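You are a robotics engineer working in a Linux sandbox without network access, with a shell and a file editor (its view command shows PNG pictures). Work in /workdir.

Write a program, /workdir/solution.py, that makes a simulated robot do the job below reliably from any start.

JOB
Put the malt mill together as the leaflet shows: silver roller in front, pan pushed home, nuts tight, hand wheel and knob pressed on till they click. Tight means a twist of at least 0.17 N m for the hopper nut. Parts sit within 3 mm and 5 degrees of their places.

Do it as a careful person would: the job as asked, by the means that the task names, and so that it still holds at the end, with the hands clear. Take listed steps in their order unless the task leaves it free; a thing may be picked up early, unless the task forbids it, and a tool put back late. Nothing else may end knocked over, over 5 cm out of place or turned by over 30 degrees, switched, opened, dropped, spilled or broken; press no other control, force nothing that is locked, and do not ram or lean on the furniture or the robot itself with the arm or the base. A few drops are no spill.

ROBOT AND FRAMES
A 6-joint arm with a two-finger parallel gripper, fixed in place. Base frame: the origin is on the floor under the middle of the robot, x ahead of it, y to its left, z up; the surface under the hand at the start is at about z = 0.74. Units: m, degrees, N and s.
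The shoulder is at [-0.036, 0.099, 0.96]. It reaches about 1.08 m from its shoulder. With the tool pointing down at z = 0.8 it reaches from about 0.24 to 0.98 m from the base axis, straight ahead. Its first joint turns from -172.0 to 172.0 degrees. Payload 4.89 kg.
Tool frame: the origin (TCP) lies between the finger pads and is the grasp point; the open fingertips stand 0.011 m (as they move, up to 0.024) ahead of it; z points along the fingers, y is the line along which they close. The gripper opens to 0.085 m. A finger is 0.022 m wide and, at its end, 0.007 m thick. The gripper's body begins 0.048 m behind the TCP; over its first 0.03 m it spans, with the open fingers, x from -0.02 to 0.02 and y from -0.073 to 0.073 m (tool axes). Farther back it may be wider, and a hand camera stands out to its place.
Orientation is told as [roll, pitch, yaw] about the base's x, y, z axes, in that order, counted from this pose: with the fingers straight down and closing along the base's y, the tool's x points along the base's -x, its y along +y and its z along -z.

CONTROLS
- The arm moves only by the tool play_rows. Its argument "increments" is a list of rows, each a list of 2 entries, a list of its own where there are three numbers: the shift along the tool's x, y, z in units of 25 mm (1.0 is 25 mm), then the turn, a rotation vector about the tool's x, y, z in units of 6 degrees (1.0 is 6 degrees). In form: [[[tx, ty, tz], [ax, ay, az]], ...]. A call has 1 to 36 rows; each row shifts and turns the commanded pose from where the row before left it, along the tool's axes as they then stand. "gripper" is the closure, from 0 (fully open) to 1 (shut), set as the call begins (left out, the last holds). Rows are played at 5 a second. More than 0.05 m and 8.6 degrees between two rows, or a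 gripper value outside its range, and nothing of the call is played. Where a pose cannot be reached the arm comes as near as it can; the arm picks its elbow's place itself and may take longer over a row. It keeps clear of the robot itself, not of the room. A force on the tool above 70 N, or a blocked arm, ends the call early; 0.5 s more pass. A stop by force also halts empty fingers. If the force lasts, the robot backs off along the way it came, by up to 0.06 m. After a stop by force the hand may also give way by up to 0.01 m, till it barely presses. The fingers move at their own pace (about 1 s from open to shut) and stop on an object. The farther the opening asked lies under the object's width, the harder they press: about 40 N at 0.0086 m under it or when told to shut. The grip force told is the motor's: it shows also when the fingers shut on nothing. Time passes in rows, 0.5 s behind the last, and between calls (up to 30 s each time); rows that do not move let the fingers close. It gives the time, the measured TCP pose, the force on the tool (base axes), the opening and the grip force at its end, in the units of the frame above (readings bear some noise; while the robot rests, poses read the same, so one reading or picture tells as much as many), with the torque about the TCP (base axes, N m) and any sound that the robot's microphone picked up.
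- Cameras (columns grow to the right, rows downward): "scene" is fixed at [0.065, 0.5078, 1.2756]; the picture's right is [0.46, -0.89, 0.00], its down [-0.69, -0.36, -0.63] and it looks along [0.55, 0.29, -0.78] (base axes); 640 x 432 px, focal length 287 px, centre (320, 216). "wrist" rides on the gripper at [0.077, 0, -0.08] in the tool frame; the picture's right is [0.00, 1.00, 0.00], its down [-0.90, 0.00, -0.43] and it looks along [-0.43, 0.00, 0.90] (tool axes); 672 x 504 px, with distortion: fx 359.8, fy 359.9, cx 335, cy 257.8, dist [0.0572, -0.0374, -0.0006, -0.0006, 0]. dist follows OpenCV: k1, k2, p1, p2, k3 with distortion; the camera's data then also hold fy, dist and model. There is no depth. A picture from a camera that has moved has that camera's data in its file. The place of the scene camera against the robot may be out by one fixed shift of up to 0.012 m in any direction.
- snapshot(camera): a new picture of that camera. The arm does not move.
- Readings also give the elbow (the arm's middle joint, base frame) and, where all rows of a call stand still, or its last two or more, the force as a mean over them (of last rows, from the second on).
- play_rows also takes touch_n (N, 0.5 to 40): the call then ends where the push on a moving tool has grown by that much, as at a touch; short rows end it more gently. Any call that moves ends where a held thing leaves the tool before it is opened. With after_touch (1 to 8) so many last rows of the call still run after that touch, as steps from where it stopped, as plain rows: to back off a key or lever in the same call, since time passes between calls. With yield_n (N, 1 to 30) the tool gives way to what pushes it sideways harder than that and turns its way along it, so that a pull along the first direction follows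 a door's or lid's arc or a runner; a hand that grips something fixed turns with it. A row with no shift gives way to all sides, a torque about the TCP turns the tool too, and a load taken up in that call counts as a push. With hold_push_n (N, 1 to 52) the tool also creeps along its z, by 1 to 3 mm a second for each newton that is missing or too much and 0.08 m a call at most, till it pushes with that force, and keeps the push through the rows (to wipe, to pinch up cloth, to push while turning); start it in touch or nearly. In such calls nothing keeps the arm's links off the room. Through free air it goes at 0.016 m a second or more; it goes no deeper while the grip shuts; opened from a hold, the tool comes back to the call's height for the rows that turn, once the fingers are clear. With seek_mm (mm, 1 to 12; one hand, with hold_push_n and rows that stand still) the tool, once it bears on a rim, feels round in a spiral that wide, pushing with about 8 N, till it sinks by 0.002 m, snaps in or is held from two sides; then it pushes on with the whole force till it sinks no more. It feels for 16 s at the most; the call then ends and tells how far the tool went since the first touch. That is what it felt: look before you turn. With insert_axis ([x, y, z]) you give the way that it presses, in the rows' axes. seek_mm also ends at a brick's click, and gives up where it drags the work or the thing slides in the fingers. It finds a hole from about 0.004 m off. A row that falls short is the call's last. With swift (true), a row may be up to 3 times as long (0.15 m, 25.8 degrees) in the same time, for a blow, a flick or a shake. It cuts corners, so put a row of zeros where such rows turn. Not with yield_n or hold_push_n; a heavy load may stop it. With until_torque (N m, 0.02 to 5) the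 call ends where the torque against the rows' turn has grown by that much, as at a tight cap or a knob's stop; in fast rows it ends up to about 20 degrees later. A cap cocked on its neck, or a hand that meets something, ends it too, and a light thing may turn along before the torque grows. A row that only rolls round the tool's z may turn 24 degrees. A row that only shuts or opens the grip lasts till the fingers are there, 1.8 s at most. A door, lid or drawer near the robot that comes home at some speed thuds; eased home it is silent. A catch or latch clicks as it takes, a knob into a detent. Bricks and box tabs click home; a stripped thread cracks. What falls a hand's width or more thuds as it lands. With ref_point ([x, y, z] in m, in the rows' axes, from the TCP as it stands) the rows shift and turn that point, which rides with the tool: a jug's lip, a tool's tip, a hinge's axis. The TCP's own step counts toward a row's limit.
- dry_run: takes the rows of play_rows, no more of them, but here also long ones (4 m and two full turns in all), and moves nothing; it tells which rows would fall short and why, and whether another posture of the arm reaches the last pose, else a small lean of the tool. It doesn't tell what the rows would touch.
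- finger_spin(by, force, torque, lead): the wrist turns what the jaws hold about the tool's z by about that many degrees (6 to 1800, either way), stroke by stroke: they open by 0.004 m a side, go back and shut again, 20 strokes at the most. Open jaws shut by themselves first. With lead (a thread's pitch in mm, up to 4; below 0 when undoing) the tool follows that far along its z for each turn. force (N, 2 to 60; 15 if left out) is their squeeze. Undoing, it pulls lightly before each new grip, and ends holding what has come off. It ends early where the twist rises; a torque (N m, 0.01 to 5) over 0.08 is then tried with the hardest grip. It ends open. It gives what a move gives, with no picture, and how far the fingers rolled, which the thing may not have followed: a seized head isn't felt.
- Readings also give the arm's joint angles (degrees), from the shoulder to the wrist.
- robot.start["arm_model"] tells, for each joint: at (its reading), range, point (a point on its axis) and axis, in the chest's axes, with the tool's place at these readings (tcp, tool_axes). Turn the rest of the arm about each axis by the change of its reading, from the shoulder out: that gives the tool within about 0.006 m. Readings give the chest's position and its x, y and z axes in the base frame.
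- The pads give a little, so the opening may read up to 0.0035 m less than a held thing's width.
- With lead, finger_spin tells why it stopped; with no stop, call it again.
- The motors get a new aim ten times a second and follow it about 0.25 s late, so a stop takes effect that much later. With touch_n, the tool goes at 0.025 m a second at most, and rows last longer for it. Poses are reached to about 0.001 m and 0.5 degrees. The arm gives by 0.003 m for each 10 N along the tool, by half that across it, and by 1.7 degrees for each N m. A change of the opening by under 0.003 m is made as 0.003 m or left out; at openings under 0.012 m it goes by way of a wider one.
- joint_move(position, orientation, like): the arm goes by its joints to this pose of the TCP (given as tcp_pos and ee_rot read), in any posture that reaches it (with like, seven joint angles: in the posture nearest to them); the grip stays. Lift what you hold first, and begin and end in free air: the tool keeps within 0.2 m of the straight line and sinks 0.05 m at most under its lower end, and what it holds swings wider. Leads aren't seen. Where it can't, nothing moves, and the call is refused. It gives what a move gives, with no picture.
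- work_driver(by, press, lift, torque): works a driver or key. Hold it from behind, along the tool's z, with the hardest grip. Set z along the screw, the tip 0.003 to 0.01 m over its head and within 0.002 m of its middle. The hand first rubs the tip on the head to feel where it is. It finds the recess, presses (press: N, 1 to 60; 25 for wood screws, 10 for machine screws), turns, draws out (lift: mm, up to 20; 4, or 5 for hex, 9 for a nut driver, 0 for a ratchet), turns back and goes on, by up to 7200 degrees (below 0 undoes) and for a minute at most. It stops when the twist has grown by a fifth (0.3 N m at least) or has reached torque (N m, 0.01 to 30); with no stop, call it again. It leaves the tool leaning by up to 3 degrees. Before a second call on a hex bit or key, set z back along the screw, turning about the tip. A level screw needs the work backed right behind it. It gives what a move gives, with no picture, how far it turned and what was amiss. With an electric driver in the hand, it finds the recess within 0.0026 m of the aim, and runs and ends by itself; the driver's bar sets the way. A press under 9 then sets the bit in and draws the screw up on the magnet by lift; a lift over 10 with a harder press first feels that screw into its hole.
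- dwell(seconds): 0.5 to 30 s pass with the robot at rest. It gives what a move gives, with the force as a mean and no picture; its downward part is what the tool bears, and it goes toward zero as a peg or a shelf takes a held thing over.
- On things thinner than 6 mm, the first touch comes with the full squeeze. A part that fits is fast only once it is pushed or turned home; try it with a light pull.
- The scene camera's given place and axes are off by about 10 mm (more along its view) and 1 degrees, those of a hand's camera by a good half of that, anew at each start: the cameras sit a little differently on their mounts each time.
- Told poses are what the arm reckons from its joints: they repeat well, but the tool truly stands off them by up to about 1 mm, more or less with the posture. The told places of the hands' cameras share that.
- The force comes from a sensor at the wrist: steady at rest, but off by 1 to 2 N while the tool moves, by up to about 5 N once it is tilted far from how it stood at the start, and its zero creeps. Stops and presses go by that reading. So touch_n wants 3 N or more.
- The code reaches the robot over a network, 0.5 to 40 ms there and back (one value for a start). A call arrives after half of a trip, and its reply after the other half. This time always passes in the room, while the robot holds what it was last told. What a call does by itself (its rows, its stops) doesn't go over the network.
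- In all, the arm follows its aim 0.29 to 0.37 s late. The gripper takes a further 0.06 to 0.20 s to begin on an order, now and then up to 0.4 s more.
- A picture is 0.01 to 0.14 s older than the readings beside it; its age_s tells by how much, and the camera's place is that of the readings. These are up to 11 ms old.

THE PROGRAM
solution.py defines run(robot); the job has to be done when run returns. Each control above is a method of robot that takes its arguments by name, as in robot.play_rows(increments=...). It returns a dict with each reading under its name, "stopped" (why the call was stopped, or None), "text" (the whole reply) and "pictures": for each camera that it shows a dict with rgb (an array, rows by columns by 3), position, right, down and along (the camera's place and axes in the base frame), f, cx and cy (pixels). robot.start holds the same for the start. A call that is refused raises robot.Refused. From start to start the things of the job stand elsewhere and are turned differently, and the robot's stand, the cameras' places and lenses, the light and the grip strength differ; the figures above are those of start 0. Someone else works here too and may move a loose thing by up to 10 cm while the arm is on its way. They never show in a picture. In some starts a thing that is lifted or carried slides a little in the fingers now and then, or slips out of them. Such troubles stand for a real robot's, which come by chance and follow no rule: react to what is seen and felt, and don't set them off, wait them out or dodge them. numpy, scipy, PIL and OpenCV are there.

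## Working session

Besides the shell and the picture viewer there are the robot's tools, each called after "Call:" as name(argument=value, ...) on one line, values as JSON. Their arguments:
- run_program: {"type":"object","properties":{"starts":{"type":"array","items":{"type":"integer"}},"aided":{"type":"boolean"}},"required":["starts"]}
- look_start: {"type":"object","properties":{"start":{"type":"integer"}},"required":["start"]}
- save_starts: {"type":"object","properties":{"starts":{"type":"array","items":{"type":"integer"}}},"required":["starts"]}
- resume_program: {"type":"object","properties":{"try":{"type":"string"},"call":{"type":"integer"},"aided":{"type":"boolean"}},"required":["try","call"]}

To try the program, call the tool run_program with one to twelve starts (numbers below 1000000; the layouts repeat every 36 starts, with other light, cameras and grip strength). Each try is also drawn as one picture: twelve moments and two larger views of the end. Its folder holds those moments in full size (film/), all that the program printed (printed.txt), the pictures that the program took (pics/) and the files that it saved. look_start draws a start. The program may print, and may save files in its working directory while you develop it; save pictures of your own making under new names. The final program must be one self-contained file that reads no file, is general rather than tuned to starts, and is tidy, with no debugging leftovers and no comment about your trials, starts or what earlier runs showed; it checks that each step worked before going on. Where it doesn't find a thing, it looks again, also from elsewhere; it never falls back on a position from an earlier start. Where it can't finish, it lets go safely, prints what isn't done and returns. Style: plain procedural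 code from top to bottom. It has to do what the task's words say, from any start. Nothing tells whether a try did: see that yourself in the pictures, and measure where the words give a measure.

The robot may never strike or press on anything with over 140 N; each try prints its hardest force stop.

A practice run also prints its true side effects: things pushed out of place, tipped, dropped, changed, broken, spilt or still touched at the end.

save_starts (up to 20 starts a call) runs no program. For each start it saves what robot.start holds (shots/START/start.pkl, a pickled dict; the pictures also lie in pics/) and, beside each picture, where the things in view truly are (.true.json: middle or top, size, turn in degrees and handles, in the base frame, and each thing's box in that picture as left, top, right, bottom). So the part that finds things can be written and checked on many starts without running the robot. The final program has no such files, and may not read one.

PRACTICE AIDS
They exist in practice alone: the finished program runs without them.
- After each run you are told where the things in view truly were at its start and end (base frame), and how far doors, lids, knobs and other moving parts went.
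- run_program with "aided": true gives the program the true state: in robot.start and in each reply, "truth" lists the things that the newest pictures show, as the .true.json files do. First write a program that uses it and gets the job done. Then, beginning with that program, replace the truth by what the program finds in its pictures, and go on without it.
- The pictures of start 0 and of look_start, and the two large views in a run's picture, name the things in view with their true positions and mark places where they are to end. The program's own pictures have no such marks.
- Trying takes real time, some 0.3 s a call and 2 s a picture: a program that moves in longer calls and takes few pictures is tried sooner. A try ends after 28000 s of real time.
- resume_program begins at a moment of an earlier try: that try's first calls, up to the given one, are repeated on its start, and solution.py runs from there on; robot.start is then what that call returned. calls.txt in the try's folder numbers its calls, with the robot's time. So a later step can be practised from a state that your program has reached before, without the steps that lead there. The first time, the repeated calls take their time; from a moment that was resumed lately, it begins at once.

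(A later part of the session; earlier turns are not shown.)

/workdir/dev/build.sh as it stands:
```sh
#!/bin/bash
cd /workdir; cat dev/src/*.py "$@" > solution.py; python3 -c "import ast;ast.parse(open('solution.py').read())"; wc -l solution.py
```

```bash
cd /workdir && cat dev/src/50_find.py dev/src/55_survey.py
```

```text
# ---------------------------------------------------------------- finding things

CELL = 4 * MM
LAYERS = np.array([0, 5, 12, 21, 30, 42, 58, 74, 95, 113]) * MM


def ramp(values, low, high):
    return np.clip((values - low) / (high - low), 0, 1)


def tints(view):
    """Logarithms of red over green, of blue over green and of green."""
    red, green, blue = np.log(cv2.blur(view.smooth, (3, 3)) + 4).transpose(2, 0, 1)
    return red - green, blue - green, green


def largest_patch(mask):
    labels, count = ndimage.label(ndimage.binary_opening(mask, iterations=2))
    return labels == 1 + np.argmax(np.bincount(labels.ravel())[1:]) if count else labels > 0


def green_spot(view):
    """Where the largest green patch of a picture stands on the table, or None."""
    redness, blueness, _ = tints(view)
    rows, columns = np.nonzero(largest_patch((redness < -0.3) & (blueness < 0.03)))
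    if len(rows) < 300:
        return None
    spot = on_table(view, np.c_[columns.mean(), rows.mean()], 0.06)[0]
    return spot if outward(spot)[1] < 1.1 else None


def table_tint(view, spot):
    """The median tint of the table round a spot."""
    points = np.vstack([ring(radius, shift(*spot[:2], TABLE_HEIGHT))[0] for radius in (0.12, 0.15, 0.18, 0.21)])
    pixels = project(view, points)
    return np.median(sample(np.dstack(tints(view)[:2]), pixels[in_picture(view, pixels), None])[:, 0], axis=0)


def on_table(view, pixels, z=0.0):
    """Where the lines of sight through pixels come down to a height over the table."""
    rays = np.c_[(pixels - view.centre) / view.focal, np.ones(len(pixels))] @ view.pose[:3, :3].T
    return view.pose[:3, 3] + rays * (now.table + z - view.pose[2, 3]) / np.minimum(rays[:, 2:], -0.01)


def colour_maps(view, masked):
    """How much each pixel looks like each of the colours, and last whether it counts at all."""
    redness, blueness, light = tints(view)
    u, v = redness - now.tint[0], blueness - now.tint[1]
    shown = ~silhouette(view, view.hand + masked, 3)
    if now.outline is not None:
        coarse = np.mgrid[1.5:shown.shape[1]:4, 1.5:shown.shape[0]:4].T
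        inside = inside_by(now.outline, on_table(view, coarse.reshape(-1, 2))).reshape(coarse.shape[:2])
        shown &= cv2.resize(inside, shown.shape[::-1]) > 0
    like_table = 1 - ramp(np.hypot(u, v), 0.07, 0.12)
    light = light - np.median(light[like_table > 0.5] if like_table.max() > 0.5 else light)
    green = ramp(-u, 0.12, 0.25) * ramp(-v, 0.08, 0.18)
    red = ramp(u, 0.3, 0.42) * ramp(u + v, 0.0, 0.15)
    yellow = ramp(-v, 0.28, 0.42) * ramp(u, 0.0, 0.1) * (1 - red)
    grey = (1 - green) * (1 - red) * (1 - yellow)
    pale = grey * np.maximum(1 - like_table, ramp(light, 0.2, 0.4)) * ramp(light, -1.1, -0.6)
    black = grey * np.maximum((1 - like_table) * ramp(-light, 0.15, 0.5), ramp(-light, 0.8, 1.1))
    table = like_table * (1 - black) * (1 - pale)
    slope = np.linalg.norm(cv2.morphologyEx(view.smooth, cv2.MORPH_GRADIENT, np.ones((3, 3))), axis=2)
    edge = cv2.blur(cv2.dilate(ramp(slope - 6 * view.noise, 8, 45), np.ones((3, 3))), (3, 3))
    maps = np.dstack([table, green, yellow, red, pale, black, edge, 1 - table, np.ones_like(u)])
    return (maps * shown[..., None]).astype(np.float32)


def make_chart(views, centre, reach, layers=LAYERS, masked=()):
    """The views' mean colours in layers of cells over the table, and where any view shows it bare."""
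    steps = np.arange(-reach, reach, CELL)
    cells = np.dstack(np.meshgrid(centre[0] + steps, centre[1] + steps, now.table, indexing='ij'))
    total = np.zeros((len(layers), *cells.shape[:2], len(COLOURS) + 1), np.float32)
    bare = np.zeros(cells.shape[:2], np.float32)
    for view in views:
        colours = colour_maps(view, list(masked))
        for k, z in enumerate(layers):
            pixels = project(view, cells.reshape(-1, 3) + z * EZ).reshape(*bare.shape, 2).astype(np.float32)
            layer = cv2.remap(colours, pixels, None, cv2.INTER_NEAREST)
            total[k] += layer
            bare = bare if k else np.maximum(bare, layer[..., 0])
    return SimpleNamespace(cells=cells, bare=bare, colours=total[..., :-1] / np.maximum(total[..., -1:], 1))


def note_table(views, centre):
    """Note the table's outline, and the room that it and the robot's stand leave the arm."""
    now.outline = None
    chart = make_chart(views, centre, 0.9, [0.0])
    points = chart.cells[largest_patch(chart.bare > 0.6)][:, :2]
    if len(points) < 500:
        raise Failed('the table is not in view')
    now.outline = ConvexHull(points).equations
    now.room = ConvexHull(np.vstack([points, ring(0.3, shift(*SHOULDER))[0][:, :2]])).equations


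def footprint_rim(part, pose):
    """Points on the table just outside what a part covers."""
    reach = int(np.linalg.norm(part.size) / CELL) + 4
    covered = np.zeros((2 * reach + 1, 2 * reach + 1), np.uint8)
    for body in part.solids:
        corners = (16 * (apply(pose, body.corners)[:, 1::-1] / CELL + reach)).astype(np.int32)
        cv2.fillConvexPoly(covered, cv2.convexHull(corners), 1, shift=4)
    rim = ndimage.distance_transform_edt(covered == 0)
    return (np.argwhere((rim > 0.5) & (rim < 2.5)) - reach) @ np.eye(2, 3) * CELL


def template(thing, rest):
    """Points (x, y, layer, colour, weight) on a thing's faces, on its upper edges and round its foot."""
    part = thing.model
    upper = part.edge[~hidden(part.solids, part.edge, apply(inverse(rest), EZ))]
    groups = [(apply(rest, part.face), part.colour, part.weight), (apply(rest, upper), COLOURS.index('edge'), 1),
              (footprint_rim(part, rest), 0, 1)]
    for points, colour, weight in groups:
        rows = np.column_stack(np.broadcast_arrays(*points.T[:2], np.abs(points[:, 2:] - LAYERS).argmin(axis=1),
                                                   colour, weight))
        rows = rows[(points[:, 2] < LAYERS[-1] + CELL) & ((points[:, 1] < 0.04) | (thing.name != 'leaflet'))]
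        yield rows[np.unique(np.linspace(0, len(rows) - 1, 90).astype(int))]


def likely_poses(thing, chart, rests):
    """Scores and poses at which a thing's colours and edges fit the chart with bare table round it."""
    size, colours = len(chart.bare), chart.colours.copy()
    colours[0, :, :, 0] = chart.bare
    if now.rest.pose is not None and 'roller' in thing.name:
        beside = depth_outside(now.rest.model.bound, apply(inverse(now.rest.pose), chart.cells.reshape(-1, 3)))
        colours[0, beside.reshape(size, size) < 2 * CELL, 0] = 1
    spots = ndimage.binary_dilation(colours[LAYERS < thing.model.size[2] + CELL, :, :, -1].max(axis=0) > 0.5)
    spots[spots] = inside_by(now.outline, chart.cells[spots]) > 0.2 * min(thing.model.size)
    spots &= ndimage.binary_dilation(chart.bare > 0.5, iterations=24)
    flat, places, found = np.flatnonzero(spots)[:, None], chart.cells[spots], []

    def mean_under(rows, yaw):
        cells = np.round(rows[:, :2] @ turn(EZ, -yaw)[:2, :2] / CELL) @ (size, 1) + rows[:, 2] * size ** 2
        index = flat * len(COLOURS) + (cells * len(COLOURS) + rows[:, 3]).astype(int)
        return colours.take(index, mode='clip') @ (rows[:, 4] / rows[:, 4].sum()).astype(np.float32)

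    for rest in rests if spots.any() else ():
        faces, edges, rim = template(thing, rest)
        period = 360 / len(upright(thing.alike)) if upright([rest]) else 360
        for yaw in np.arange(0, period, min(15, 1.2 / max(thing.model.size))):
            scores = mean_under(faces, yaw) ** 0.6 * (0.2 + 0.8 * mean_under(edges, yaw)) * mean_under(rim, yaw)
            for _ in range(5):
                best = scores.argmax()
                found.append((scores[best], shift(*places[best]) @ turn(EZ, yaw) @ rest))
                scores[np.linalg.norm(places - places[best], axis=1) < 0.03] = 0
    return sorted(found, key=lambda item: -item[0])


def overlaps(thing, pose):
    """Whether a thing at a pose would stand where another is known to be."""
    points = apply(pose, thing.model.face)
    return any((depth_outside(other.model.bound, apply(inverse(other.pose), points)) < -MM).mean() > 0.1
               for other in now.things if other is not thing and other is not now.held and other.pose is not None
               and not ('roller' in thing.name + other.name and 'rest' in (thing.name, other.name)))


def same_pose(thing, a, b, distance, angle):
    middle = shift(*thing.model.middle)
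    return any(d < distance and t < angle for d, t in (gap(a @ same @ middle, b @ middle) for same in thing.alike))


def best_views(views, thing, pose, count):
    """The views that show most of a thing at a pose."""
    def shown(view):
        share = seen(view, thing.model, pose, thing.model.edge[::5], in_the_way(thing)).mean()
        return share / np.linalg.norm(view.pose[:3, 3] - pose[:3, 3]) ** 0.4
    return sorted(views, key=shown)[-count:]


def identify(thing, views, chart, rests, least_share=0.4):
    """The pose at which a thing's colours and edges match the views best, or None."""
    tried, best = [], (0.0, None)
    for score, pose in likely_poses(thing, chart, rests):
        if len(tried) == 20 or score < 0.1 or best[0] > score + 0.85:
            break
        if any(same_pose(thing, pose, old, 0.015, 25) for old in tried) or \
                sum(gap(pose, old)[0] < 0.05 for old in tried) > 4 or overlaps(thing, pose):
            continue
        tried.append(pose)
        pose, share = fit(best_views(views, thing, pose, 3), thing.model, pose, ROUGHLY, (10, 8, 6, 4, 3, 2),
                          in_the_way(thing))
        LOG('      ', thing.name, '%.2f %.2f' % (score, share), _r(pose[:3, 3] / MM, 0), round(heading(pose[:3, 0])))
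        if share > least_share and score + 1.5 * share > best[0]:
            best = score + 1.5 * share, pose
    if best[1] is None:
        return None
    views = best_views(views, thing, best[1], 4)
    pose = fit(views, thing.model, turned_right(views, thing, best[1]), ROUGHLY, (4, 3), in_the_way(thing))[0]
    lowest = [apply(p, thing.model.corners)[:, 2].min() for p in [shift(z=-now.table) @ pose] + rests]
    sink = min(np.array(lowest[1:]) - lowest[0], key=abs)
    pose = shift(z=sink if abs(sink) < 3.5 * MM else 0) @ pose
    return fit(views, thing.model, pose, ON_TABLE, (3, 2), in_the_way(thing))[0]


def odd_share(views, thing, pose):
    """How well the views show those edges of a thing that a half turn would leave in the air."""
    hits = [[False] * 10]
    for view in views:
        points, tangents = visible_edges(view, thing.model, pose, in_the_way(thing))
        odd = np.min([depth_outside(body, points * (-1, -1, 1)) for body in thing.model.solids], axis=0) > MM
        if odd.any():
            hits.append(on_edge(view, *measure_edges(view, pose, points[odd], tangents[odd], 2)[2:]))
    return np.concatenate(hits).mean()


def turned_right(views, thing, pose):
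    """The pose turned so that the thing's wall, handle or collar is where the views show it."""
    turns = range(0, 360, 4 if thing.name == 'hand wheel' else 180)
    if thing.name in ('frame', 'pan', 'black roller', 'silver roller', 'hand wheel'):
        LOG('      odd', thing.name, _r([odd_share(views, thing, pose @ turn(EZ, a)) for a in (0, 180)], 2))
        return max((pose @ turn(EZ, angle) for angle in turns), key=lambda p: odd_share(views, thing, p))
    return pose


def find_frame(views, spot):
    """Where the frame stands near a spot, as far as an uncalibrated camera tells; or None."""
    frame = now.frame
    clearest = best_views(views, frame, shift(*spot), 1)
    likely = likely_poses(frame, make_chart(views, spot, 0.26), [np.eye(4)])[:8]
    fits = [fit(clearest, frame.model, pose, UNCALIBRATED, (14, 10, 8, 6, 4, 3)) for _, pose in likely]
    LOG('      frame', [(_r(a[0], 2), _r(b[1], 2)) for a, b in zip(likely, fits)])
    pose, share = max(fits, key=lambda found: found[1], default=(None, 0))
    return shift(*pose[:2, 3], now.table) @ turn(EZ, heading(pose[:3, 0])) if share > 0.4 else None


# ---------------------------------------------------------------- looking round

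SEARCH_ORDER = ('leaflet', 'pan', 'hand wheel', 'guard', 'lid', 'rest', 'hopper', 'black roller', 'silver roller',
                'keeper', 'knob', 'nut')
OVERVIEW = [(0, 0.5, 0.39), (-20, 0.5, 0.39), (-36, 0.52, 0.39), (-24, 0.72, 0.34), (0, 0.72, 0.34),
            (20, 0.72, 0.34), (36, 0.72, 0.34), (40, 0.52, 0.39), (20, 0.5, 0.39)]
ROUND_THE_FRAME = [(0.35, 0, 60), (0.24, -50, 45), (0.22, -115, 64), (0.25, 0, 30), (0.24, 50, 45), (0.22, 115, 64)]


def look_from(tool):
    """A list with the picture from a tool pose; empty where the arm has no way there."""
    if clearance(tool, FULL_OPENING) < 0.01 or route(tool, now.opening, 0.006) is None:
        return []
    travel(tool)
    if now.opening < FULL_OPENING - 5:
        set_fingers(FULL_OPENING)
    return [look()]


def look_at(point, distance, side, dip):
    return look_from(camera_aim(point, distance, outward(point)[0] + side, dip))


def overview(spot, aside=0):
    """Pictures of the whole table from above; they tell the arm how much room it has as it goes."""
    views = []
    for side, radius, height in OVERVIEW:
        views += look_from(polar(outward(spot)[0] + side + aside, radius, now.table + height) @ FINGERS_DOWN)
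        if now.tint is None and views:
            now.tint = table_tint(views[0], spot)
        note_table(now.views + views, spot)
    return views


def spot_frame():
    """Roughly where the frame is: from the fixed camera, or else by a sweep of the hand's."""
    spot = green_spot(make_view(now.robot.start['pictures']['scene']))
    for side in 0, -35, 35, -70, 70:
        if spot is None:
            views = look_from(polar(outward(now.robot.start['tcp_pos'])[0] + side, 0.5, 1.13) @ FINGERS_DOWN)
            spot = green_spot(views[0]) if views else None
    if spot is None:
        raise Failed('the frame is nowhere to be seen')
    return spot


def identify_loose(views, names=SEARCH_ORDER):
    """Find all the things of these names that are not yet on the mill."""
    loose = [thing for name in names for thing in now.things if thing.name == name and thing.on_mill is None]
    for thing in loose:
        thing.pose = None
    chart = make_chart(views, now.frame.pose[:3, 3], 0.76, masked=mill())
    for thing in loose:
        thing.pose = identify(thing, views, chart, upright(thing.rests))


def survey():
    """Find the frame, calibrate the camera on it and find everything else."""
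    frame, spot = now.frame, spot_frame()
    for aside in 0, 10:
        now.views += overview(spot, aside)
        frame.pose = find_frame(now.views, spot)
        if frame.pose is not None:
            break
    else:
        raise Failed('the frame was not found')
    calibrate(now.views, (14, 12, 10, 8, 6, 4, 3))
    frame.pose = turned_right(now.views, frame, frame.pose)
    identify_loose(now.views, ['leaflet'])
    for place in ROUND_THE_FRAME:
        now.views += look_at(apply(frame.pose, frame.model.middle), *place)
        calibrate(now.views, (10, 7, 5, 3))
    frame.pose = turned_right(now.views, frame, frame.pose)
    calibrate(now.views, (3, 2, 2))
    note_table(now.views, spot)
    identify_loose(now.views)
    if any(thing.pose is None for thing in now.things):
        identify_loose(now.views + overview(spot, -10))


def find_near(thing, spot):
    """Look for a thing round a spot from three sides; gives its pose or None."""
    views = []
    for side, dip in (-45, 58), (0, 72), (45, 58):
        views += look_at(np.r_[spot[:2], now.table + 0.03], 0.36, side, dip)
    if not views:
        return None
    chart = make_chart(views, spot, 0.28, masked=mill())
    pose = identify(thing, views, chart, upright(thing.rests), 0.6)
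    return identify(thing, views, chart, thing.rests, 0.45) if pose is None else pose


def search(thing):
    """Find a thing anew: round where it was last known, and then over the whole table."""
    last, thing.pose = thing.pose, None
    if last is not None:
        thing.pose = find_near(thing, last[:3, 3])
    for aside in 5, -8:
        if thing.pose is None:
            views = overview(now.frame.pose[:3, 3], aside)
            identify_loose(views, SEARCH_ORDER[1:])
            if thing.pose is None:
                chart = make_chart(views, now.frame.pose[:3, 3], 0.76, masked=mill())
                thing.pose = identify(thing, views, chart, thing.rests, 0.45)
    if thing.pose is None:
        raise Failed('the %s was not found' % thing.name)


def check_mill(view, guide):
    """Refine the mill's place on the frame or on a mounted part; tells whether the view shows it there."""
    pose, share = fit([view], guide.model, guide.pose, ON_TABLE, others=in_the_way(guide))
    if share > 0.4:
        place_frame(pose @ inverse(guide.on_mill))
    return share > 0.4


def find_mill():
    """Make sure of where the mill stands, from its front."""
    frame = now.frame
    views = look_at(apply(frame.pose, frame.model.middle), 0.28, 0, 50)
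    if views and check_mill(views[0], frame):
        return
    last = frame.pose
    for thing in now.things:
        thing.pose = None if thing.on_mill is not None else thing.pose
    pose = find_near(frame, last[:3, 3])
    place_frame(last if pose is None else pose)
    if pose is None:
        raise Failed('the frame was not found again')
```

```bash
cd /workdir && cat dev/src/60_plan.py dev/src/65_frame.py dev/src/70_steps.py
```

```text
# ---------------------------------------------------------------- choosing grasps and places

STAND_OFF = 0.07


def wide_open(grasp):
    return min(grasp.width + 18, FULL_OPENING)


def ajar(grasp):
    return min(grasp.width + 8, FULL_OPENING)


def strain(tool):
    """How awkward a tool pose is for the arm; infinite out of reach."""
    lean = angle_between(tool[:3, 2], -EZ)
    joints = joints_for(tool) if lean < 66 else None
    if joints is None or joints_for(tool @ shift(z=-STAND_OFF)) is None:
        return np.inf
    return (lean / 45) ** 2 + 0.4 * (joints[5] / 150) ** 2 + max(30 - joints[2], 0) / 15 + \
        max(abs(joints[4] - 90) - 50, 0) / 15


def hand_room(thing, pose, grasp, opening):
    """The clearance of the hand on its way to a grasp of a thing at a pose."""
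    room = 0.04
    for back in 0.0, 0.02, 0.045, STAND_OFF:
        hand = hand_model(round(opening)).spheres
        own = distance_to([SimpleNamespace(model=thing.model, pose=shift(z=back) @ inverse(grasp.pose))], hand)
        room = min(room, clearance(pose @ grasp.pose @ shift(z=-back), opening, but=[thing]),
                   0.04 if own > 0.8 * MM else -1.0)
        if room < 0:
            break
    return room


def easiest_pose(thing, poses, grasp, opening):
    """The cost of a grasp at whichever of the thing's poses suits it best, and that pose."""
    costs = [strain(pose @ grasp.pose) for pose in poses]
    best = np.inf, None
    for index in np.argsort(costs):
        if costs[index] >= best[0]:
            break
        room = hand_room(thing, poses[index], grasp, opening)
        cost = costs[index] + max(0.008 - room, 0) / 0.008
        if room > MM and cost < best[0]:
            best = cost, poses[index]
    return best


def best_grasp(thing, grasps, source, targets):
    """The easiest grasp that takes a thing from a pose to one of the targets, or None."""
    best = None
    for grasp in grasps:
        taking, origin = easiest_pose(thing, [source @ same for same in thing.alike], grasp, wide_open(grasp))
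        if origin is None or (best is not None and taking + grasp.cost >= best.cost):
            continue
        leaving, goal = easiest_pose(thing, targets, grasp, ajar(grasp))
        if goal is not None and (best is None or taking + leaving + grasp.cost < best.cost):
            best = SimpleNamespace(grasp=grasp, origin=origin, goal=goal, cost=taking + leaving + grasp.cost)
    return best


def frame_places():
    """Poses for the frame with its open front towards the robot, the nearest first."""
    frame, places = now.frame, []
    for x in np.arange(-0.14, 0.141, 0.02):
        for y in np.arange(-0.14, 0.141, 0.02):
            spot = frame.pose[:3, 3] + (x, y, 0)
            direction, radius = outward(spot)
            for askew in 0, -15, 15, -30, 30:
                cost = np.hypot(x, y) / 0.05 + (askew / 25) ** 2 + max(radius - 0.7, 0) / 0.025
                if 0.55 < radius < 0.78:
                    places.append((cost, shift(*spot) @ turn(EZ, direction + askew - 90)))
    return [pose for _, pose in sorted(places, key=lambda place: place[0])]


def suits_frame(pose, margin):
    """Whether the frame has room at a pose, and the hand can work round it there."""
    frame = now.frame
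    if distance_to([thing for thing in now.things if thing is not frame], part_spheres(frame.model, pose)) < margin:
        return False
    for part in now.parts:
        if part.name in ('pan', 'knob', 'hand wheel'):
            ignored = [frame] + ([part] if part.name == 'pan' else now.parts)
            tools = [(pose @ seat @ grasp.pose, grasp) for seat in part.seats for grasp in part.fitting]
            if not any(strain(tool) < 3 and clearance(tool, ajar(grasp), ignored) > 0.006 for tool, grasp in tools):
                return False
    return True


def face_frame(frame):
    """Stand the frame so that its front looks towards the robot."""
    direction, radius = outward(frame.pose[:3, 3])
    if abs(wrap(heading(frame.pose[:3, 1]) - direction)) < 30 and radius < 0.76 and suits_frame(frame.pose, 0.0):
        return
    for margin in 0.03, 0.015:
        for pose in frame_places():
            plan = best_grasp(frame, frame.shifting, frame.pose, [pose]) if suits_frame(pose, margin) else None
            if plan is not None:
                take(frame, plan)
                set_down(plan.goal)
                find_mill()
                return
    raise Failed('there is no room to turn the frame')


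# ---------------------------------------------------------------- taking and putting down

def fingers_empty():
    return now.opening < now.grasp.width - 6


def check_hold(view):
    """Follow a slide of the held part in the fingers; the simplest pose that fits the view is taken."""
    held, believed = now.held, now.tool @ now.in_hand
    if fingers_empty():
        raise Failed('the %s slipped out of the fingers' % held.name)
    slid, share = believed, 0.0
    for sunk in 0, 4, 8, 12:
        found = fit([view], held.model, at(z=-sunk) @ believed, SLIDING, (12, 8, 6, 4, 3, 2), in_the_way(), now.tool)
        slid, share = found if found[1] > share + 0.05 else (slid, share)
        if share > 0.75:
            break
    tilted, tilted_share = fit([view], held.model, slid, TILTING, (12, 8, 6, 4, 3, 2), in_the_way(), now.tool)
    LOG('   in hand', _m(believed, slid, held), '%.2f' % share, _m(believed, tilted, held), '%.2f' % tilted_share)
    if max(share, tilted_share) < 0.3:
        raise Failed('the %s is not in the fingers as it was taken' % held.name)
    pose = tilted if tilted_share > share + 0.1 else slid
    if not same_pose(held, pose, believed, 1.5 * MM, 2):
        now.in_hand = inverse(now.tool) @ pose


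def squeezed(in_hand, grasp):
    """A part's pose in the hand once the pads have centred it and laid it flat."""
    miss = in_hand @ grasp.pose
    return shift(miss[0, 3], 0, miss[2, 3]) @ turn(EY, rotation_vector(miss)[1]) @ inverse(grasp.pose)


def take(thing, plan):
    """Grasp a thing on the table and lift it a little."""
    grasp, thing.pose = plan.grasp, plan.origin
    travel(thing.pose @ grasp.pose @ shift(z=-STAND_OFF), wide_open(grasp))
    pose, share = fit([look()], thing.model, thing.pose, ON_TABLE, others=in_the_way(thing))
    if share < 0.4:
        raise Failed('the %s is not where it was' % thing.name)
    thing.pose = pose
    settle(thing.pose @ grasp.pose @ shift(z=-0.04))
    if not feel(0.04 * now.aim[:3, 2], 0.004, 8):
        raise Failed('the fingers met something on their way to the %s' % thing.name)
    if fit([look()], thing.model, thing.pose, ON_TABLE, (4, 3, 2), in_the_way(thing))[1] < 0.35:
        raise Failed('the %s is not between the fingers' % thing.name)
    set_fingers(grasp.width - 10)
    if abs(now.opening + 1 - grasp.width) > 3.5:
        set_fingers(wide_open(grasp))
        raise Failed('the fingers missed the %s' % thing.name)
    now.held, now.grasp, now.in_hand = thing, grasp, squeezed(inverse(now.tool) @ thing.pose, grasp)
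    nudge(0.025 * EZ, 0.006)
    check_hold(look())


def release():
    """Open the fingers and draw them back."""
    now.held.pose, now.held = now.tool @ now.in_hand, None
    set_fingers(ajar(now.grasp))
    nudge(-STAND_OFF * now.aim[:3, 2], 0.015)


def set_down(goal):
    """Put the held thing on the table."""
    thing = now.held
    travel(shift(z=0.03) @ goal @ inverse(now.in_hand))
    feel(-0.038 * EZ, 1.5 * MM, 12 if thing is now.frame else 6)
    release()
    if thing.pose[2, 3] < goal[2, 3] + 0.02:
        thing.pose = goal


def clear_hand():
    """Get the hand empty and free: what it still holds goes back to where it was taken."""
    if now.held is not None and not fingers_empty():
        set_down(now.held.pose)
        return
    if now.held is not None:
        now.held.pose, now.held = shift(*now.tool[:2, 3] - now.held.pose[:2, 3]) @ now.held.pose, None
    if now.tool[2, 3] < now.table + 0.25:
        feel(-STAND_OFF * now.aim[:3, 2], 0.01, 12)


def free_spots(thing):
    """A few places on the table within easy reach that have room all round, the best first."""
    others = [other for other in now.things if other is not thing]
    radius, spots = np.linalg.norm(thing.model.size[:2]) / 2, []
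    for side in range(-60, 61, 4):
        for reach in np.arange(0.48, 0.81, 0.04):
            spot = polar(outward(now.frame.pose[:3, 3])[0] + side, reach, now.table)[:3, 3]
            room = distance_to(others, np.array([[*spot, radius + 0.04]])) + 0.04
            if room > 0.012 and inside_by(now.outline, spot)[0] > radius + 0.04:
                spots.append((np.linalg.norm(spot - thing.pose[:3, 3]) + abs(reach - 0.66) - 6 * room, spot))
    chosen = []
    for _, spot in sorted(spots, key=lambda entry: entry[0]):
        if all(np.linalg.norm(spot - other) > 0.09 for other in chosen):
            chosen.append(spot)
    return chosen[:4]


def set_straighter(part, pose):
    """Poses in which to let go of a part so that it settles more upright, the best first.

    The last is the way it lies now. All touch z = 0 under the origin and lean towards -x.
    """
    tilt, found = angle_between(pose[:3, 2], EZ), []
    for side in [heading(pose[:3, 2])] if tilt < 170 else heading(pose[:3, 0]) + np.arange(0, 360, 90):
        for left in [angle for angle in (0, 20, 45, 70, 90, 110, 135) if angle < tilt - 25] + [tilt]:
            turned = turn(EY, tilt - left) @ turn(EZ, 180 - side) @ shift(*-apply(pose, part.face.mean(axis=0))) @ pose
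            corners = apply(turned, part.corners)
            feet = corners[corners[:, 2] < corners[:, 2].min() + MM]
            if feet[:, 0].min() < 0 or left == tilt:
                found.append((left, shift(z=-corners[:, 2].min()) @ turned))
    return [pose for _, pose in sorted(found, key=lambda entry: entry[0])]


def plan_shift(part, seats):
    """A move that brings a part nearer to being taken for fitting: upright, in free space and in reach."""
    origins = [part.pose @ same for same in part.alike]
    lying = max(origins, key=lambda pose: pose[2, 2])
    holds = [(grasp, *easiest_pose(part, origins, grasp, wide_open(grasp))) for grasp in part.shifting]
    holds = sorted((hold for hold in holds if hold[2] is not None), key=lambda hold: hold[0].cost + hold[1])
    spots = free_spots(part)
    for rest in set_straighter(part.model, lying) if holds else ():
        for spot in spots:
            yaws = range(0, 360, 30) if rest[2, 2] > 0.99 else range(-90, 91, 30)
            places = [shift(*spot) @ turn(EZ, outward(spot)[0] + yaw) @ rest for yaw in yaws]
            if rest[2, 2] > 0.99:
                places = [place for place in places if best_grasp(part, part.fitting, place, seats) is not None]
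            for grasp, _, origin in holds if places else ():
                goal = easiest_pose(part, [place @ inverse(lying) @ origin for place in places], grasp, ajar(grasp))[1]
                if goal is not None:
                    return SimpleNamespace(grasp=grasp, origin=origin, goal=goal)
    raise Failed('the hand cannot get at the %s' % part.name)


def fetch(part):
    """Take a part so that it can be fitted, after moving or righting it if need be; gives its seat."""
    seats = [now.frame.pose @ seat for seat in part.seats]
    for _ in range(6):
        plan = best_grasp(part, part.fitting, part.pose, seats)
        LOG('plan', part.name, None if plan is None else _r(plan.cost, 2))
        if plan is not None:
            take(part, plan)
            return inverse(now.frame.pose) @ plan.goal
        plan = plan_shift(part, seats)
        take(part, plan)
        set_down(plan.goal)
        search(part)
    raise Failed('the %s cannot be taken for fitting' % part.name)
```

```bash
cd /workdir && cat dev/src/80_mount.py dev/dbg.py dev/lg.sh
```

```text
# ---------------------------------------------------------------- fitting the parts

HOVER = {'black roller': 42, 'silver roller': 42, 'keeper': 30, 'hopper': 22, 'guard': 34, 'lid': 14}
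THREAD, STROKE, TIGHT = 6.0, 25, 0.32


def guide_for(part):
    """What a part is lined up with."""
    return next(other for other in now.things if other.name == ('hopper' if part.name in ('guard', 'lid') else 'frame'))


def line_up(seat, offset):
    """Bring the held part to an offset (mm) from its seat, looking at it and at the mill."""
    travel(now.frame.pose @ at(*offset) @ seat @ inverse(now.in_hand))
    for _ in range(3):
        view = look()
        if not check_mill(view, guide_for(now.held)):
            raise Failed('the mill is not where it was')
        check_hold(view)
        goal = now.frame.pose @ at(*offset) @ seat @ inverse(now.in_hand)
        correction = gap(goal, now.tool)[0]
        settle(goal)
        if correction < 5 * MM:
            break


def way_to_seat(seat):
    """What the held part lacks of its seat, in mm along the frame's axes."""
    held = inverse(now.frame.pose) @ now.tool @ now.in_hand
    return (apply(seat, now.held.model.middle) - apply(held, now.held.model.middle)) / MM


def feed(way, step=1.0, force=8):
    """Shift the tool by millimetres along the frame's axes until it presses on something."""
    through = feel(now.frame.pose[:3, :3] @ np.array(way) * MM, step * MM, force)
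    if now.held is not None and fingers_empty():
        raise Failed('the %s slipped out of the fingers' % now.held.name)
    return through


def seek(direction):
    """Let a part that bears on a rim feel round for its way in, along a direction of the frame."""
    axis = now.aim[:3, :3].T @ now.frame.pose[:3, :3] @ direction
    play([], rest=2, seek_mm=3, hold_push_n=10, insert_axis=axis.tolist())
    now.aim = now.tool


def insert(seat, direction, hover, short=0.0, force=12):
    """Bring the held part along a direction of the frame to its seat, or to so many mm short of it."""
    for _ in range(3):
        line_up(seat, -hover * direction)
        for seeking in False, True:
            if seeking:
                seek(direction)
            feed(direction * (way_to_seat(seat) @ direction - short + 3), force=force)
            LOG('way', _r(way_to_seat(seat)))
            if way_to_seat(seat) @ direction < short + 2.5:
                return
        feed(direction * (way_to_seat(seat) @ direction - hover), 2, 15)
    raise Failed('the %s does not go on to its seat' % now.held.name)


def slide_in_pan(seat):
    """Lower the pan between the cheeks, just short of the back wall, and push it home."""
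    for _ in range(3):
        line_up(seat, (0, -12, 112))
        if feed((0, 0, -80), 4, 12):
            feed((0, 0, -38))
        LOG('way', _r(way_to_seat(seat)))
        if way_to_seat(seat)[2] > -6:
            feed((0, 17, 0), force=9)
            LOG('way', _r(way_to_seat(seat)))
            if way_to_seat(seat)[1] < 3:
                return
        feed((0, way_to_seat(seat)[1] - 12, 0), 2, 15)
        feed((0, 0, way_to_seat(seat)[2] + 112), 4, 15)
    raise Failed('the pan does not go home')


def press_on(seat):
    """Press the knob or the hand wheel on to its shaft till it clicks."""
    inward, now.heard = -seat[:3, 2], ''
    insert(seat, inward, 22, force=10)
    for force in 13, 17:
        if 'snap' not in now.heard:
            feed(7 * inward, 0.7, force)
    if 'snap' not in now.heard:
        feed(-22 * inward, 2, 15)
        raise Failed('the %s does not click' % now.held.name)


def twist_felt():
    """The mean twist about the tool's axis over a few readings."""
    readings = []
    for _ in range(3):
        play([], rest=1)
        readings.append(-now.torque @ now.tool[:3, 2])
    return np.mean(readings)


def wrench(start):
    """One slow stroke with a firm grip; gives the twist that it came to."""
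    zero, twists = twist_felt(), [0.0]
    set_fingers(0)
    for angle in range(3, 2 * STROKE, 3):
        move(start @ turn(EZ, angle))
        twists.append(-now.torque @ now.tool[:3, 2] - zero)
        if np.mean(twists[-2:]) > TIGHT - 0.03 and twist_felt() - zero > TIGHT:
            LOG('twists', _r(twists, 2))
            return TIGHT
    LOG('twists', _r(twists, 2))
    return np.mean(twists[-3:])


def screw_down(seat):
    """Set a nut on its stud, run it down in strokes that clear the hopper, and tighten it."""
    insert(seat, -EZ, 20, THREAD, force=5)
    loose, light, snug = closure(ajar(now.grasp)), closure(now.grasp.width - 4), False
    set_fingers(ajar(now.grasp))
    settle(now.frame.pose @ at(z=THREAD - 1) @ seat @ inverse(now.grasp.pose @ now.in_hand) @ now.grasp.pose)
    start, end = now.aim @ turn(EZ, -STROKE), now.aim @ turn(EZ, STROKE)
    for _ in range(75):
        play([now.aim] + line(now.aim, start, angle=12.5), gripper=loose)
        if not snug:
            snug = not play([start] + line(start, end, angle=12.5), gripper=light, until_torque=0.15)
            continue
        reached = wrench(start)
        if reached >= TIGHT:
            set_fingers(ajar(now.grasp))
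            move(start @ turn(EZ, STROKE))
            return
        snug = reached > 0.06
    raise Failed('the nut does not come tight')


def is_seated(part):
    """Whether pictures show a part on its seat; where the first leaves doubt, it looks from other sides."""
    views = [look()]
    for side in -40, 40, None:
        check_mill(views[-1], guide_for(part))
        pose, share = fit(views, part.model, part.pose, ON_SEAT, (6, 4, 3, 2), in_the_way(part))
        LOG('seated', part.name, _m(part.pose, pose, part), '%.2f' % share)
        if share > 0.4 and same_pose(part, pose, part.pose, 2.5 * MM, 4):
            return True
        if side is not None:
            views += look_at(apply(part.pose, part.model.middle), 0.24, side, 50)
    return False


def mount_part(part):
    seat = fetch(part)
    if part.name == 'pan':
        slide_in_pan(seat)
    elif part.name == 'nut':
        screw_down(seat)
    elif part.name in HOVER:
        insert(seat, -EZ, HOVER[part.name])
    else:
        press_on(seat)
    release()
    part.on_mill, part.pose = seat, now.frame.pose @ seat
    if not is_seated(part):
        part.on_mill = None
        raise Failed('the %s is not on its seat' % part.name)


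# ---------------------------------------------------------------- the job

def persist(step, thing):
    """Do a step; after a mishap, free the hand, find the mill and the thing again and try anew."""
    for attempts_left in range(5, -1, -1):
        try:
            if thing.pose is None:
                search(thing)
            return step(thing)
        except Failed as trouble:
            if not attempts_left:
                raise
            print('Trying again: %s.' % trouble)
            LOG('TROUBLE', trouble)
        clear_hand()
        find_mill()
        if thing is not now.frame:
            search(thing)


def withdraw():
    """Leave the hand empty, open and well above the table."""
    try:
        if now.held is not None or now.tool[2, 3] < now.table + 0.1:
            clear_hand()
        travel(polar(outward(now.tool[:3, 3])[0], 0.48, now.table + 0.36) @ FINGERS_DOWN)
        set_fingers(FULL_OPENING)
    except (Failed, now.robot.Refused) as trouble:
        print('The hand stays where it is: %s.' % trouble)


def run(robot):
    now.robot, now.heard, now.held, now.views = robot, '', None, []
    now.table, now.tint, now.outline, now.room, now.mount, now.zoom = TABLE_HEIGHT, None, None, None, np.eye(4), 1.0
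    now.frame, now.parts, now.rest = mill_frame(), mill_parts(), new_thing('rest', rest_model(), HALF_TURNS)
    now.things = [now.frame] + now.parts + [now.rest, new_thing('leaflet', leaflet_model())]
    read(robot.start)
    now.aim = now.tool
    try:
        survey()
        persist(face_frame, now.frame)
        for part in now.parts:
            persist(mount_part, part)
        print('The mill is assembled.')
    except (Failed, robot.Refused) as trouble:
        print('Stopped: %s.' % trouble)
        print('Not fitted: %s.' % ', '.join(part.name for part in now.parts if part.on_mill is None))
    withdraw()


import pickle as _pk, time as _tm, re as _re
_log=open('log.txt','w',buffering=1); _vf=open('views.pkl','wb')
def LOG(*a): print('%6.1f'%now.reply['time_s'],*a,file=_log)
def _r(x,n=1): return np.round(np.asarray(x,float),n).tolist()
def _d(a,b):
    d=inverse(a)@b; return _r(np.r_[d[:3,3]/MM,rotation_vector(d)])
def _m(a,b,t):
    m=shift(*t.model.middle); return _d(a@m,b@m)
def _state():
    return dict(calls=now.robot.n,aim=now.aim,tool=now.tool,opening=now.opening,mount=now.mount,zoom=now.zoom,table=now.table,room=now.room,outline=now.outline,tint=now.tint,
        held=None if now.held is None else ([t is now.held for t in now.things].index(True),now.in_hand,now.grasp.pose,now.grasp.width),things=[(t.pose,t.on_mill) for t in now.things])
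class _Rob:
    def __init__(s,r): s.r=r; s.start=r.start; s.Refused=r.Refused; s.n=0
    def __getattr__(s,k):
        def f(**a):
            o=getattr(s.r,k)(**a); s.n+=1
            if k=='snapshot':
                p=o['pictures'][a['camera']]
                _pk.dump(dict(_state(),pic={x:y for x,y in p.items() if x!='rgb'},truth=o.get('truth')),_vf); _vf.flush()
                LOG('#%d'%s.n,'look')
            else:
                opts={x:y for x,y in a.items() if x!='increments'}
                extra={x:y for x,y in o.items() if x not in ('stopped','text','time_s','tcp_pos','ee_rot','force','torque','grip_width','finger_force','joint angles','elbow',"joints allow a turn about the tool's z of",'mean force','truth','pictures','chest position','chest axes') and not x.startswith('stopped')}
                if (opts and (set(opts)-{'gripper','until_torque'})) or o.get('stopped') or extra:
                    print('%6.1f'%o['time_s'],'#%d'%s.n,len(a.get('increments',[])),{x:(_r(y,2) if not isinstance(y,bool) else y) for x,y in opts.items()},'F',_r(o['force']),'w',round(o['grip_width']*1e3,1),_short(o.get('stopped')),extra or '',file=_log)
            return o
        return f
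_fit=fit
def fit(views,part,pose,spread,*a,**k):
    p,s=_fit(views,part,pose,spread,*a,**k)
    if spread is ON_TABLE:
        t=[t for t in now.things if t.model is part][0]; LOG('   fit',t.name,_m(pose,p,t),'%.2f'%s)
    return p,s
def _wrap(name):
    g=globals()[name]
    def f(*a,**k):
        LOG('>',name,*[x.name for x in a if hasattr(x,'name')],'#%d'%now.robot.n,'cpu %.0f'%_tm.process_time())
        if name in('mount_part','face_frame'): _pk.dump(_state(),open('state_%d.pkl'%now.robot.n,'wb'))
        return g(*a,**k)
    globals()[name]=f
for _n in 'take release set_down line_up mount_part face_frame search find_mill clear_hand plan_shift seek withdraw'.split(): _wrap(_n)
_said=set()
def _short(t):
    if not t: return ''
    k=_re.sub(r'[-\d.]+','',t)
    if k in _said: return t[:18]+t[22:45]
    _said.add(k); return t
def _restore(robot,path):
    now.robot, now.heard, now.held, now.views = robot, '', None, []
    now.frame, now.parts, now.rest = mill_frame(), mill_parts(), new_thing('rest', rest_model(), HALF_TURNS)
    now.things = [now.frame] + now.parts + [now.rest, new_thing('leaflet', leaflet_model())]
    read(robot.start); d=_pk.load(open(path,'rb'))
    for k in 'aim mount zoom table room outline tint'.split(): setattr(now,k,d[k])
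    for t,(p,o) in zip(now.things,d['things']): t.pose,t.on_mill=p,o
    robot.n=d['calls']
_run=run
def run(robot):
    _run(_Rob(robot))
    LOG('END cpu %.0f'%_tm.process_time(),'#%d'%now.robot.n,'mount',_d(np.eye(4),now.mount),'%.4f %.4f'%(now.zoom,now.table))
#!/bin/bash
# lg.sh run from-pattern [to-pattern]
sed -n "/$2/,${3:+/}${3:-\$}${3:+/}p" /workdir/runs/$1*/log.txt | grep -v ' look ' | sed 's/play_rows//; s/stopped in row/STOP/; s/: the force on the tool *$//; s/, / /g' | cut -c1-${W:-170}
```

```bash
cd /workdir && dev/build.sh dev/dbg.py
```

```text
1829 solution.py
```

Call:
run_program(starts=[17])

```text
start 17: the program ran to its end; ended at 1016 s after 568 calls; force stops 0; side effects: none; picture: runs/026_start17/film.png
truly, at the start (base frame, m): mill frame middle [0.475, 0.533, 0.808], turned -117.0 degrees; grist pan middle [0.225, 0.551, 0.761], turned -50.0 degrees; drive roller middle [0.648, 0.308, 0.762], turned -113.0 degrees; idle roller middle [0.659, 0.392, 0.762], turned -113.0 degrees; bearing keeper middle [0.296, 0.409, 0.755], turned -140.0 degrees; bearing keeper middle [0.455, 0.341, 0.755], turned 168.0 degrees; malt hopper middle [0.307, 0.712, 0.777], turned -106.0 degrees; finger guard middle [0.069, 0.661, 0.751], turned 169.0 degrees; hopper lid middle [0.05, 0.803, 0.753], turned 101.0 degrees; hopper nut middle [0.364, 0.598, 0.752], turned 56.0 degrees; hopper nut middle [0.339, 0.475, 0.752], turned 28.0 degrees; hand wheel middle [0.533, 0.227, 0.76], turned -11.0 degrees; roller knob middle [0.185, 0.644, 0.753], turned 107.0 degrees
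truly, at the end (base frame, m): mill frame middle [0.476, 0.532, 0.808], turned -38.0 degrees; grist pan middle [0.466, 0.521, 0.773], turned -38.0 degrees; drive roller middle [0.474, 0.512, 0.825], turned 52.0 degrees; idle roller middle [0.477, 0.552, 0.825], turned -128.0 degrees; bearing keeper middle [0.425, 0.572, 0.846], turned 142.0 degrees; bearing keeper middle [0.526, 0.494, 0.846], turned 142.0 degrees; malt hopper middle [0.476, 0.533, 0.898], turned -38.0 degrees; finger guard middle [0.476, 0.534, 0.914], turned 142.0 degrees; hopper lid middle [0.05, 0.803, 0.753], turned 101.0 degrees; hopper nut middle [0.425, 0.572, 0.877], turned -81.0 degrees; hopper nut middle [0.526, 0.493, 0.877], turned 113.0 degrees; hand wheel middle [0.533, 0.227, 0.76], turned -11.0 degrees; roller knob middle [0.185, 0.644, 0.753], turned 107.0 degrees
Trying again: the fingers met something on their way to the nut.
Trying again: the guard is not on its seat.
Stopped: the guard was not found.
Not fitted: guard, lid, knob, hand wheel.
```

```bash
cd /workdir; grep -v ' look$' runs/026*/log.txt | sed 's/, / /g' | sed -n '/mount_part keeper/,$p' | cut -c1-170 | grep -v '^ *[0-9.]*        ' | head -230
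```

```text
 215.5 > mount_part keeper #105 cpu 24
 215.5 plan keeper 0.88
 215.5 > take keeper #105 cpu 25
 223.6    fit keeper [0.2 -0.3 0.1 -0.0 0.0 -0.0] 0.96
 230.2 #111 11 {'touch_n': 8.0} F [0.4 -0.1 0.9] w 40.1  
 230.2    fit keeper [-0.2 0.3 0.2 0.0 -0.0 -0.0] 0.98
 233.3    in hand [-0.2 0.4 0.6 0.0 0.0 0.0] 0.99 [-0.2 0.4 0.7 0.1 0.2 0.0] 0.99
 233.3 > line_up #115 cpu 25
 238.9    fit frame [0.4 0.8 -0.1 -0.0 0.0 0.1] 0.83
 238.9    in hand [-0.5 0.4 0.6 0.0 0.0 0.0] 0.97 [-0.5 0.4 0.6 0.1 0.2 0.0] 0.97
 248.7 #120 34 {'touch_n': 12.0} F [-0.1 -0.4 6.2] w 22.1  
 248.7 way [0.7 -0.1 -0.3]
 248.7 > release #120 cpu 25
 252.5    fit frame [-0.3 0.2 0.1 -0.0 -0.0 -0.0] 0.85
 252.5 seated keeper [0.2 0.3 1.0 0.0 0.3 0.1] 0.93
 252.5 > mount_part keeper #123 cpu 25
 252.5 plan keeper 0.8
 252.5 > take keeper #123 cpu 25
 255.7    fit keeper [0.0 0.0 0.1 0.0 -0.0 -0.1] 0.97
 261.2 #128 11 {'touch_n': 8.0} F [0.7 0.2 0.4] w 39.6  
 261.2    fit keeper [-0.1 0.1 0.3 0.0 0.0 0.1] 0.99
 264.4    in hand [0.2 0.1 0.6 -0.0 -0.0 0.0] 0.96 [0.2 0.0 0.7 -0.1 -0.1 0.0] 0.96
 264.4 > line_up #132 cpu 25
 268.6    fit frame [-0.1 -0.3 0.2 0.0 0.0 0.1] 0.93
 268.6    in hand [-0.1 0.0 0.6 -0.0 -0.0 0.0] 0.96 [-0.1 -0.0 0.7 -0.1 -0.0 0.1] 0.95
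 278.3 #137 34 {'touch_n': 12.0} F [-1.1 -1.3 7.1] w 22.1  
 278.3 way [0.5 -0.2 0.1]
 278.3 > release #137 cpu 26
 282.1    fit frame [0.0 -0.0 0.1 -0.0 0.0 -0.0] 0.92
 282.1 seated keeper [-0.4 0.1 0.6 -0.1 -0.1 -0.1] 0.92
 282.1 > mount_part hopper #140 cpu 26
 282.1 plan hopper 0.11
 282.1 > take hopper #140 cpu 26
 285.4    fit hopper [-0.0 -0.1 0.2 0.0 -0.0 0.0] 0.89
 290.6 #145 10 {'touch_n': 8.0} F [0.5 0.7 0.6] w 72.5  
 290.6    fit hopper [-0.1 -0.1 0.1 0.1 -0.0 -0.1] 0.87
 293.8    in hand [-0.0 0.0 0.2 0.0 0.0 -0.0] 0.81 [-0.0 0.1 0.3 0.1 0.1 -0.0] 0.88
 293.8 > line_up #149 cpu 26
 299.2    fit frame [-0.1 0.0 -0.2 0.0 -0.0 -0.0] 0.92
 299.2    in hand [-0.0 0.1 -4.5 0.2 0.0 -0.0] 0.88 [-0.0 0.3 -4.5 0.4 0.1 -0.1] 0.91
 309.5 #156 26 {'touch_n': 12.0} F [-0.3 -0.2 4.4] w 54.0  
 309.5 way [0.3 -0.9 1.4]
 309.5 > release #156 cpu 26
 312.9    fit frame [0.3 0.1 -0.1 0.0 0.0 -0.1] 0.89
 312.9 seated hopper [0.2 -0.7 0.2 0.0 0.0 0.2] 0.90
 312.9 > mount_part nut #159 cpu 26
 312.9 plan nut 0.42
 312.9 > take nut #159 cpu 26
 319.2    fit nut [0.5 0.1 0.1 -0.0 -0.0 0.1] 0.78
 324.7 #164 11 {'touch_n': 8.0} F [-0.2 -0.2 2.4] w 43.2 stopped in row 11: force on the tool chan 
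 325.9 #165 3 {'touch_n': 8.0} F [-0.4 0.1 2.0] w 43.2 stopped in row 3: force on the tool chang 
 325.9 TROUBLE the fingers met something on their way to the nut
 325.9 > clear_hand #165 cpu 27
 329.4 #166 8 {'touch_n': 12.0} F [0.1 0.1 -0.3] w 43.2  
 329.4 > find_mill #166 cpu 27
 336.6    fit frame [-0.0 0.2 -0.0 0.0 -0.0 0.0] 0.88
 336.6 > search nut #169 cpu 27
 344.1    fit nut [0.0 0.0 0.1 0.0 -0.0 -0.0] 0.85
 344.1 > mount_part nut #175 cpu 27
 344.1 plan nut 0.81
 344.1 > take nut #175 cpu 27
 349.8    fit nut [0.0 0.0 0.1 0.0 -0.0 0.0] 0.83
 356.1 #181 10 {'touch_n': 8.0} F [0.0 -0.4 -0.1] w 43.2  
 356.1    fit nut [-0.0 -0.1 0.2 -0.0 -0.0 -0.0] 0.82
 359.3    in hand [-0.1 0.0 0.5 -0.0 -0.0 0.0] 0.87 [0.0 0.0 0.4 0.0 -0.2 0.0] 0.86
 359.3 > line_up #185 cpu 28
 365.5    fit frame [0.3 -0.2 0.2 0.0 -0.0 0.1] 0.95
 365.5    in hand [-0.4 0.1 0.2 -0.0 -0.0 0.0] 0.90 [-0.3 0.1 0.1 -0.1 -0.1 0.0] 0.89
 372.7 #191 18 {'touch_n': 5.0} F [-0.3 0.3 0.3] w 24.7 stopped in row 17: force on the tool chan 
 374.2 #192 4 {'touch_n': 5.0} F [-0.3 0.3 0.7] w 24.7 stopped in row 4: force on the tool chang 
 374.2 way [0.1 0.2 -6.1]
 569.8 #283 6 {'gripper': 0.75 'until_torque': 0.15} F [-0.2 -0.6 0.4] w 24.7 stopped in row 5: the torque grew by the amount asked; the commanded pose is now the measure
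 613.4 twists [0.0 0.14 0.16 0.19 0.22 0.2 0.24 0.27 0.33 0.35 0.35 0.42 0.41 0.4 0.35 0.33 0.34]
 616.6 > release #333 cpu 28
 619.1    fit frame [0.1 -0.1 0.0 0.0 -0.0 0.0] 0.95
 619.1 seated nut [-0.5 0.0 0.9 -0.0 -0.0 -0.0] 0.79
 619.1 > mount_part nut #336 cpu 28
 619.1 plan nut 0.23
 619.1 > take nut #336 cpu 28
 623.0    fit nut [0.2 0.2 0.1 -0.0 -0.0 0.5] 0.76
 629.6 #342 11 {'touch_n': 8.0} F [-0.1 -0.5 0.9] w 42.7  
 629.6    fit nut [0.1 -0.2 0.2 -0.0 -0.0 -0.0] 0.79
 632.8    in hand [-0.4 0.2 0.6 -0.0 -0.0 0.0] 0.84 [-0.3 0.2 0.6 -0.3 -0.3 0.0] 0.83
 632.8 > line_up #346 cpu 29
 642.9    fit frame [-0.8 0.0 -0.1 -0.0 0.0 -0.1] 0.87
 642.9    in hand [-0.7 -0.0 0.6 -0.0 -0.0 -0.0] 0.86 [-0.5 -0.0 0.5 -0.2 -0.6 -0.0] 0.88
 650.0 #353 17 {'touch_n': 5.0} F [-0.5 -1.1 0.1] w 24.7 stopped in row 16: force on the tool chan 
 651.2 #354 3 {'touch_n': 5.0} F [-1.3 -1.4 4.1] w 24.7  
 651.2 way [-0.2 0.4 -6.0]
 846.7 #444 6 {'gripper': 0.75 'until_torque': 0.15} F [0.4 0.0 -0.6] w 24.7 stopped in row 5: torque grew by the amou 
 889.6 twists [0.0 0.18 0.17 0.19 0.21 0.23 0.28 0.3 0.34 0.33 0.36 0.41 0.42 0.48 0.55 0.58 0.54]
 892.1 > release #494 cpu 29
 894.6    fit frame [0.3 -0.0 -0.1 -0.0 0.0 -0.1] 0.90
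 894.6 seated nut [-0.3 -0.0 0.6 0.2 -0.1 0.0] 0.81
 894.6 > mount_part guard #497 cpu 29
 894.6 plan guard 0.28
 894.6 > take guard #497 cpu 29
 904.6    fit guard [-0.5 0.2 -0.0 -0.0 0.0 0.0] 0.95
 911.4 #504 11 {'touch_n': 8.0} F [0.3 -0.3 -0.1] w 29.3  
 911.4    fit guard [-0.2 -0.3 -0.1 0.0 -0.0 -0.0] 0.82
 914.6    in hand [-0.4 -0.3 -0.1 0.0 0.0 0.0] 0.95 [-0.4 -0.4 -0.1 0.3 0.2 -0.1] 0.95
 914.6 > line_up #508 cpu 30
 920.2    fit hopper [0.2 -0.6 0.0 0.0 -0.0 0.2] 0.85
 920.2    in hand [-0.1 0.2 -0.1 0.0 0.0 0.0] 0.93 [-0.1 0.3 -0.2 -0.3 0.3 0.3] 0.94
 930.4 #513 36 {'touch_n': 12.0} F [0.5 -1.2 -0.2] w 12.0  
 931.2 #514 1 {'touch_n': 12.0} F [1.0 -0.9 -0.5] w 12.0  
 931.2 way [-0.4 -0.6 3.4]
 931.2 > release #514 cpu 30
 934.0    fit hopper [0.1 -0.2 -0.1 0.0 -0.0 -0.1] 0.91
 934.0 seated guard [1.1 -0.0 -2.5 0.0 0.4 0.2] 0.73
 938.6    fit hopper [0.1 0.1 -0.0 0.0 -0.0 -0.0] 0.85
 938.6 seated guard [0.6 -0.1 -3.8 0.0 1.0 0.1] 0.73
 942.1    fit hopper [-0.2 -0.1 -0.1 0.0 0.1 -0.0] 0.80
 942.1 seated guard [1.0 -0.0 -2.8 -0.1 0.6 0.3] 0.55
 942.1 TROUBLE the guard is not on its seat
 942.1 > clear_hand #522 cpu 30
 942.1 > find_mill #522 cpu 30
 944.5    fit frame [0.1 -0.4 -0.0 0.0 -0.0 -0.1] 0.89
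 944.5 > search guard #524 cpu 31
 979.1       odd hand wheel [0.85 0.06]
 979.1    fit hand wheel [-0.1 0.0 -0.3 -0.0 -0.0 -0.1] 0.92
 979.1    fit lid [-0.1 -0.0 -0.2 -0.0 0.0 0.1] 0.92
 979.1    fit rest [0.3 0.3 -0.8 0.0 -0.0 0.0] 0.85
 979.1    fit knob [0.1 -0.0 -0.0 -0.0 0.0 0.0] 0.88
1009.2       odd hand wheel [0.85 0.07]
1009.2    fit hand wheel [0.0 0.0 -0.1 0.0 -0.0 -0.1] 0.90
1009.2    fit lid [-0.7 -0.3 -0.2 -0.0 0.0 -0.1] 0.80
1009.2    fit rest [0.2 0.1 -0.8 0.0 -0.0 -0.0] 0.85
1009.2    fit knob [0.1 -0.1 -0.1 -0.0 -0.0 -0.0] 0.82
1009.2 > withdraw #566 cpu 51
1015.7 END cpu 51 #568 mount [-6.8 1.5 10.0 -0.4 0.5 -0.1] 1.0013 0.7398
```

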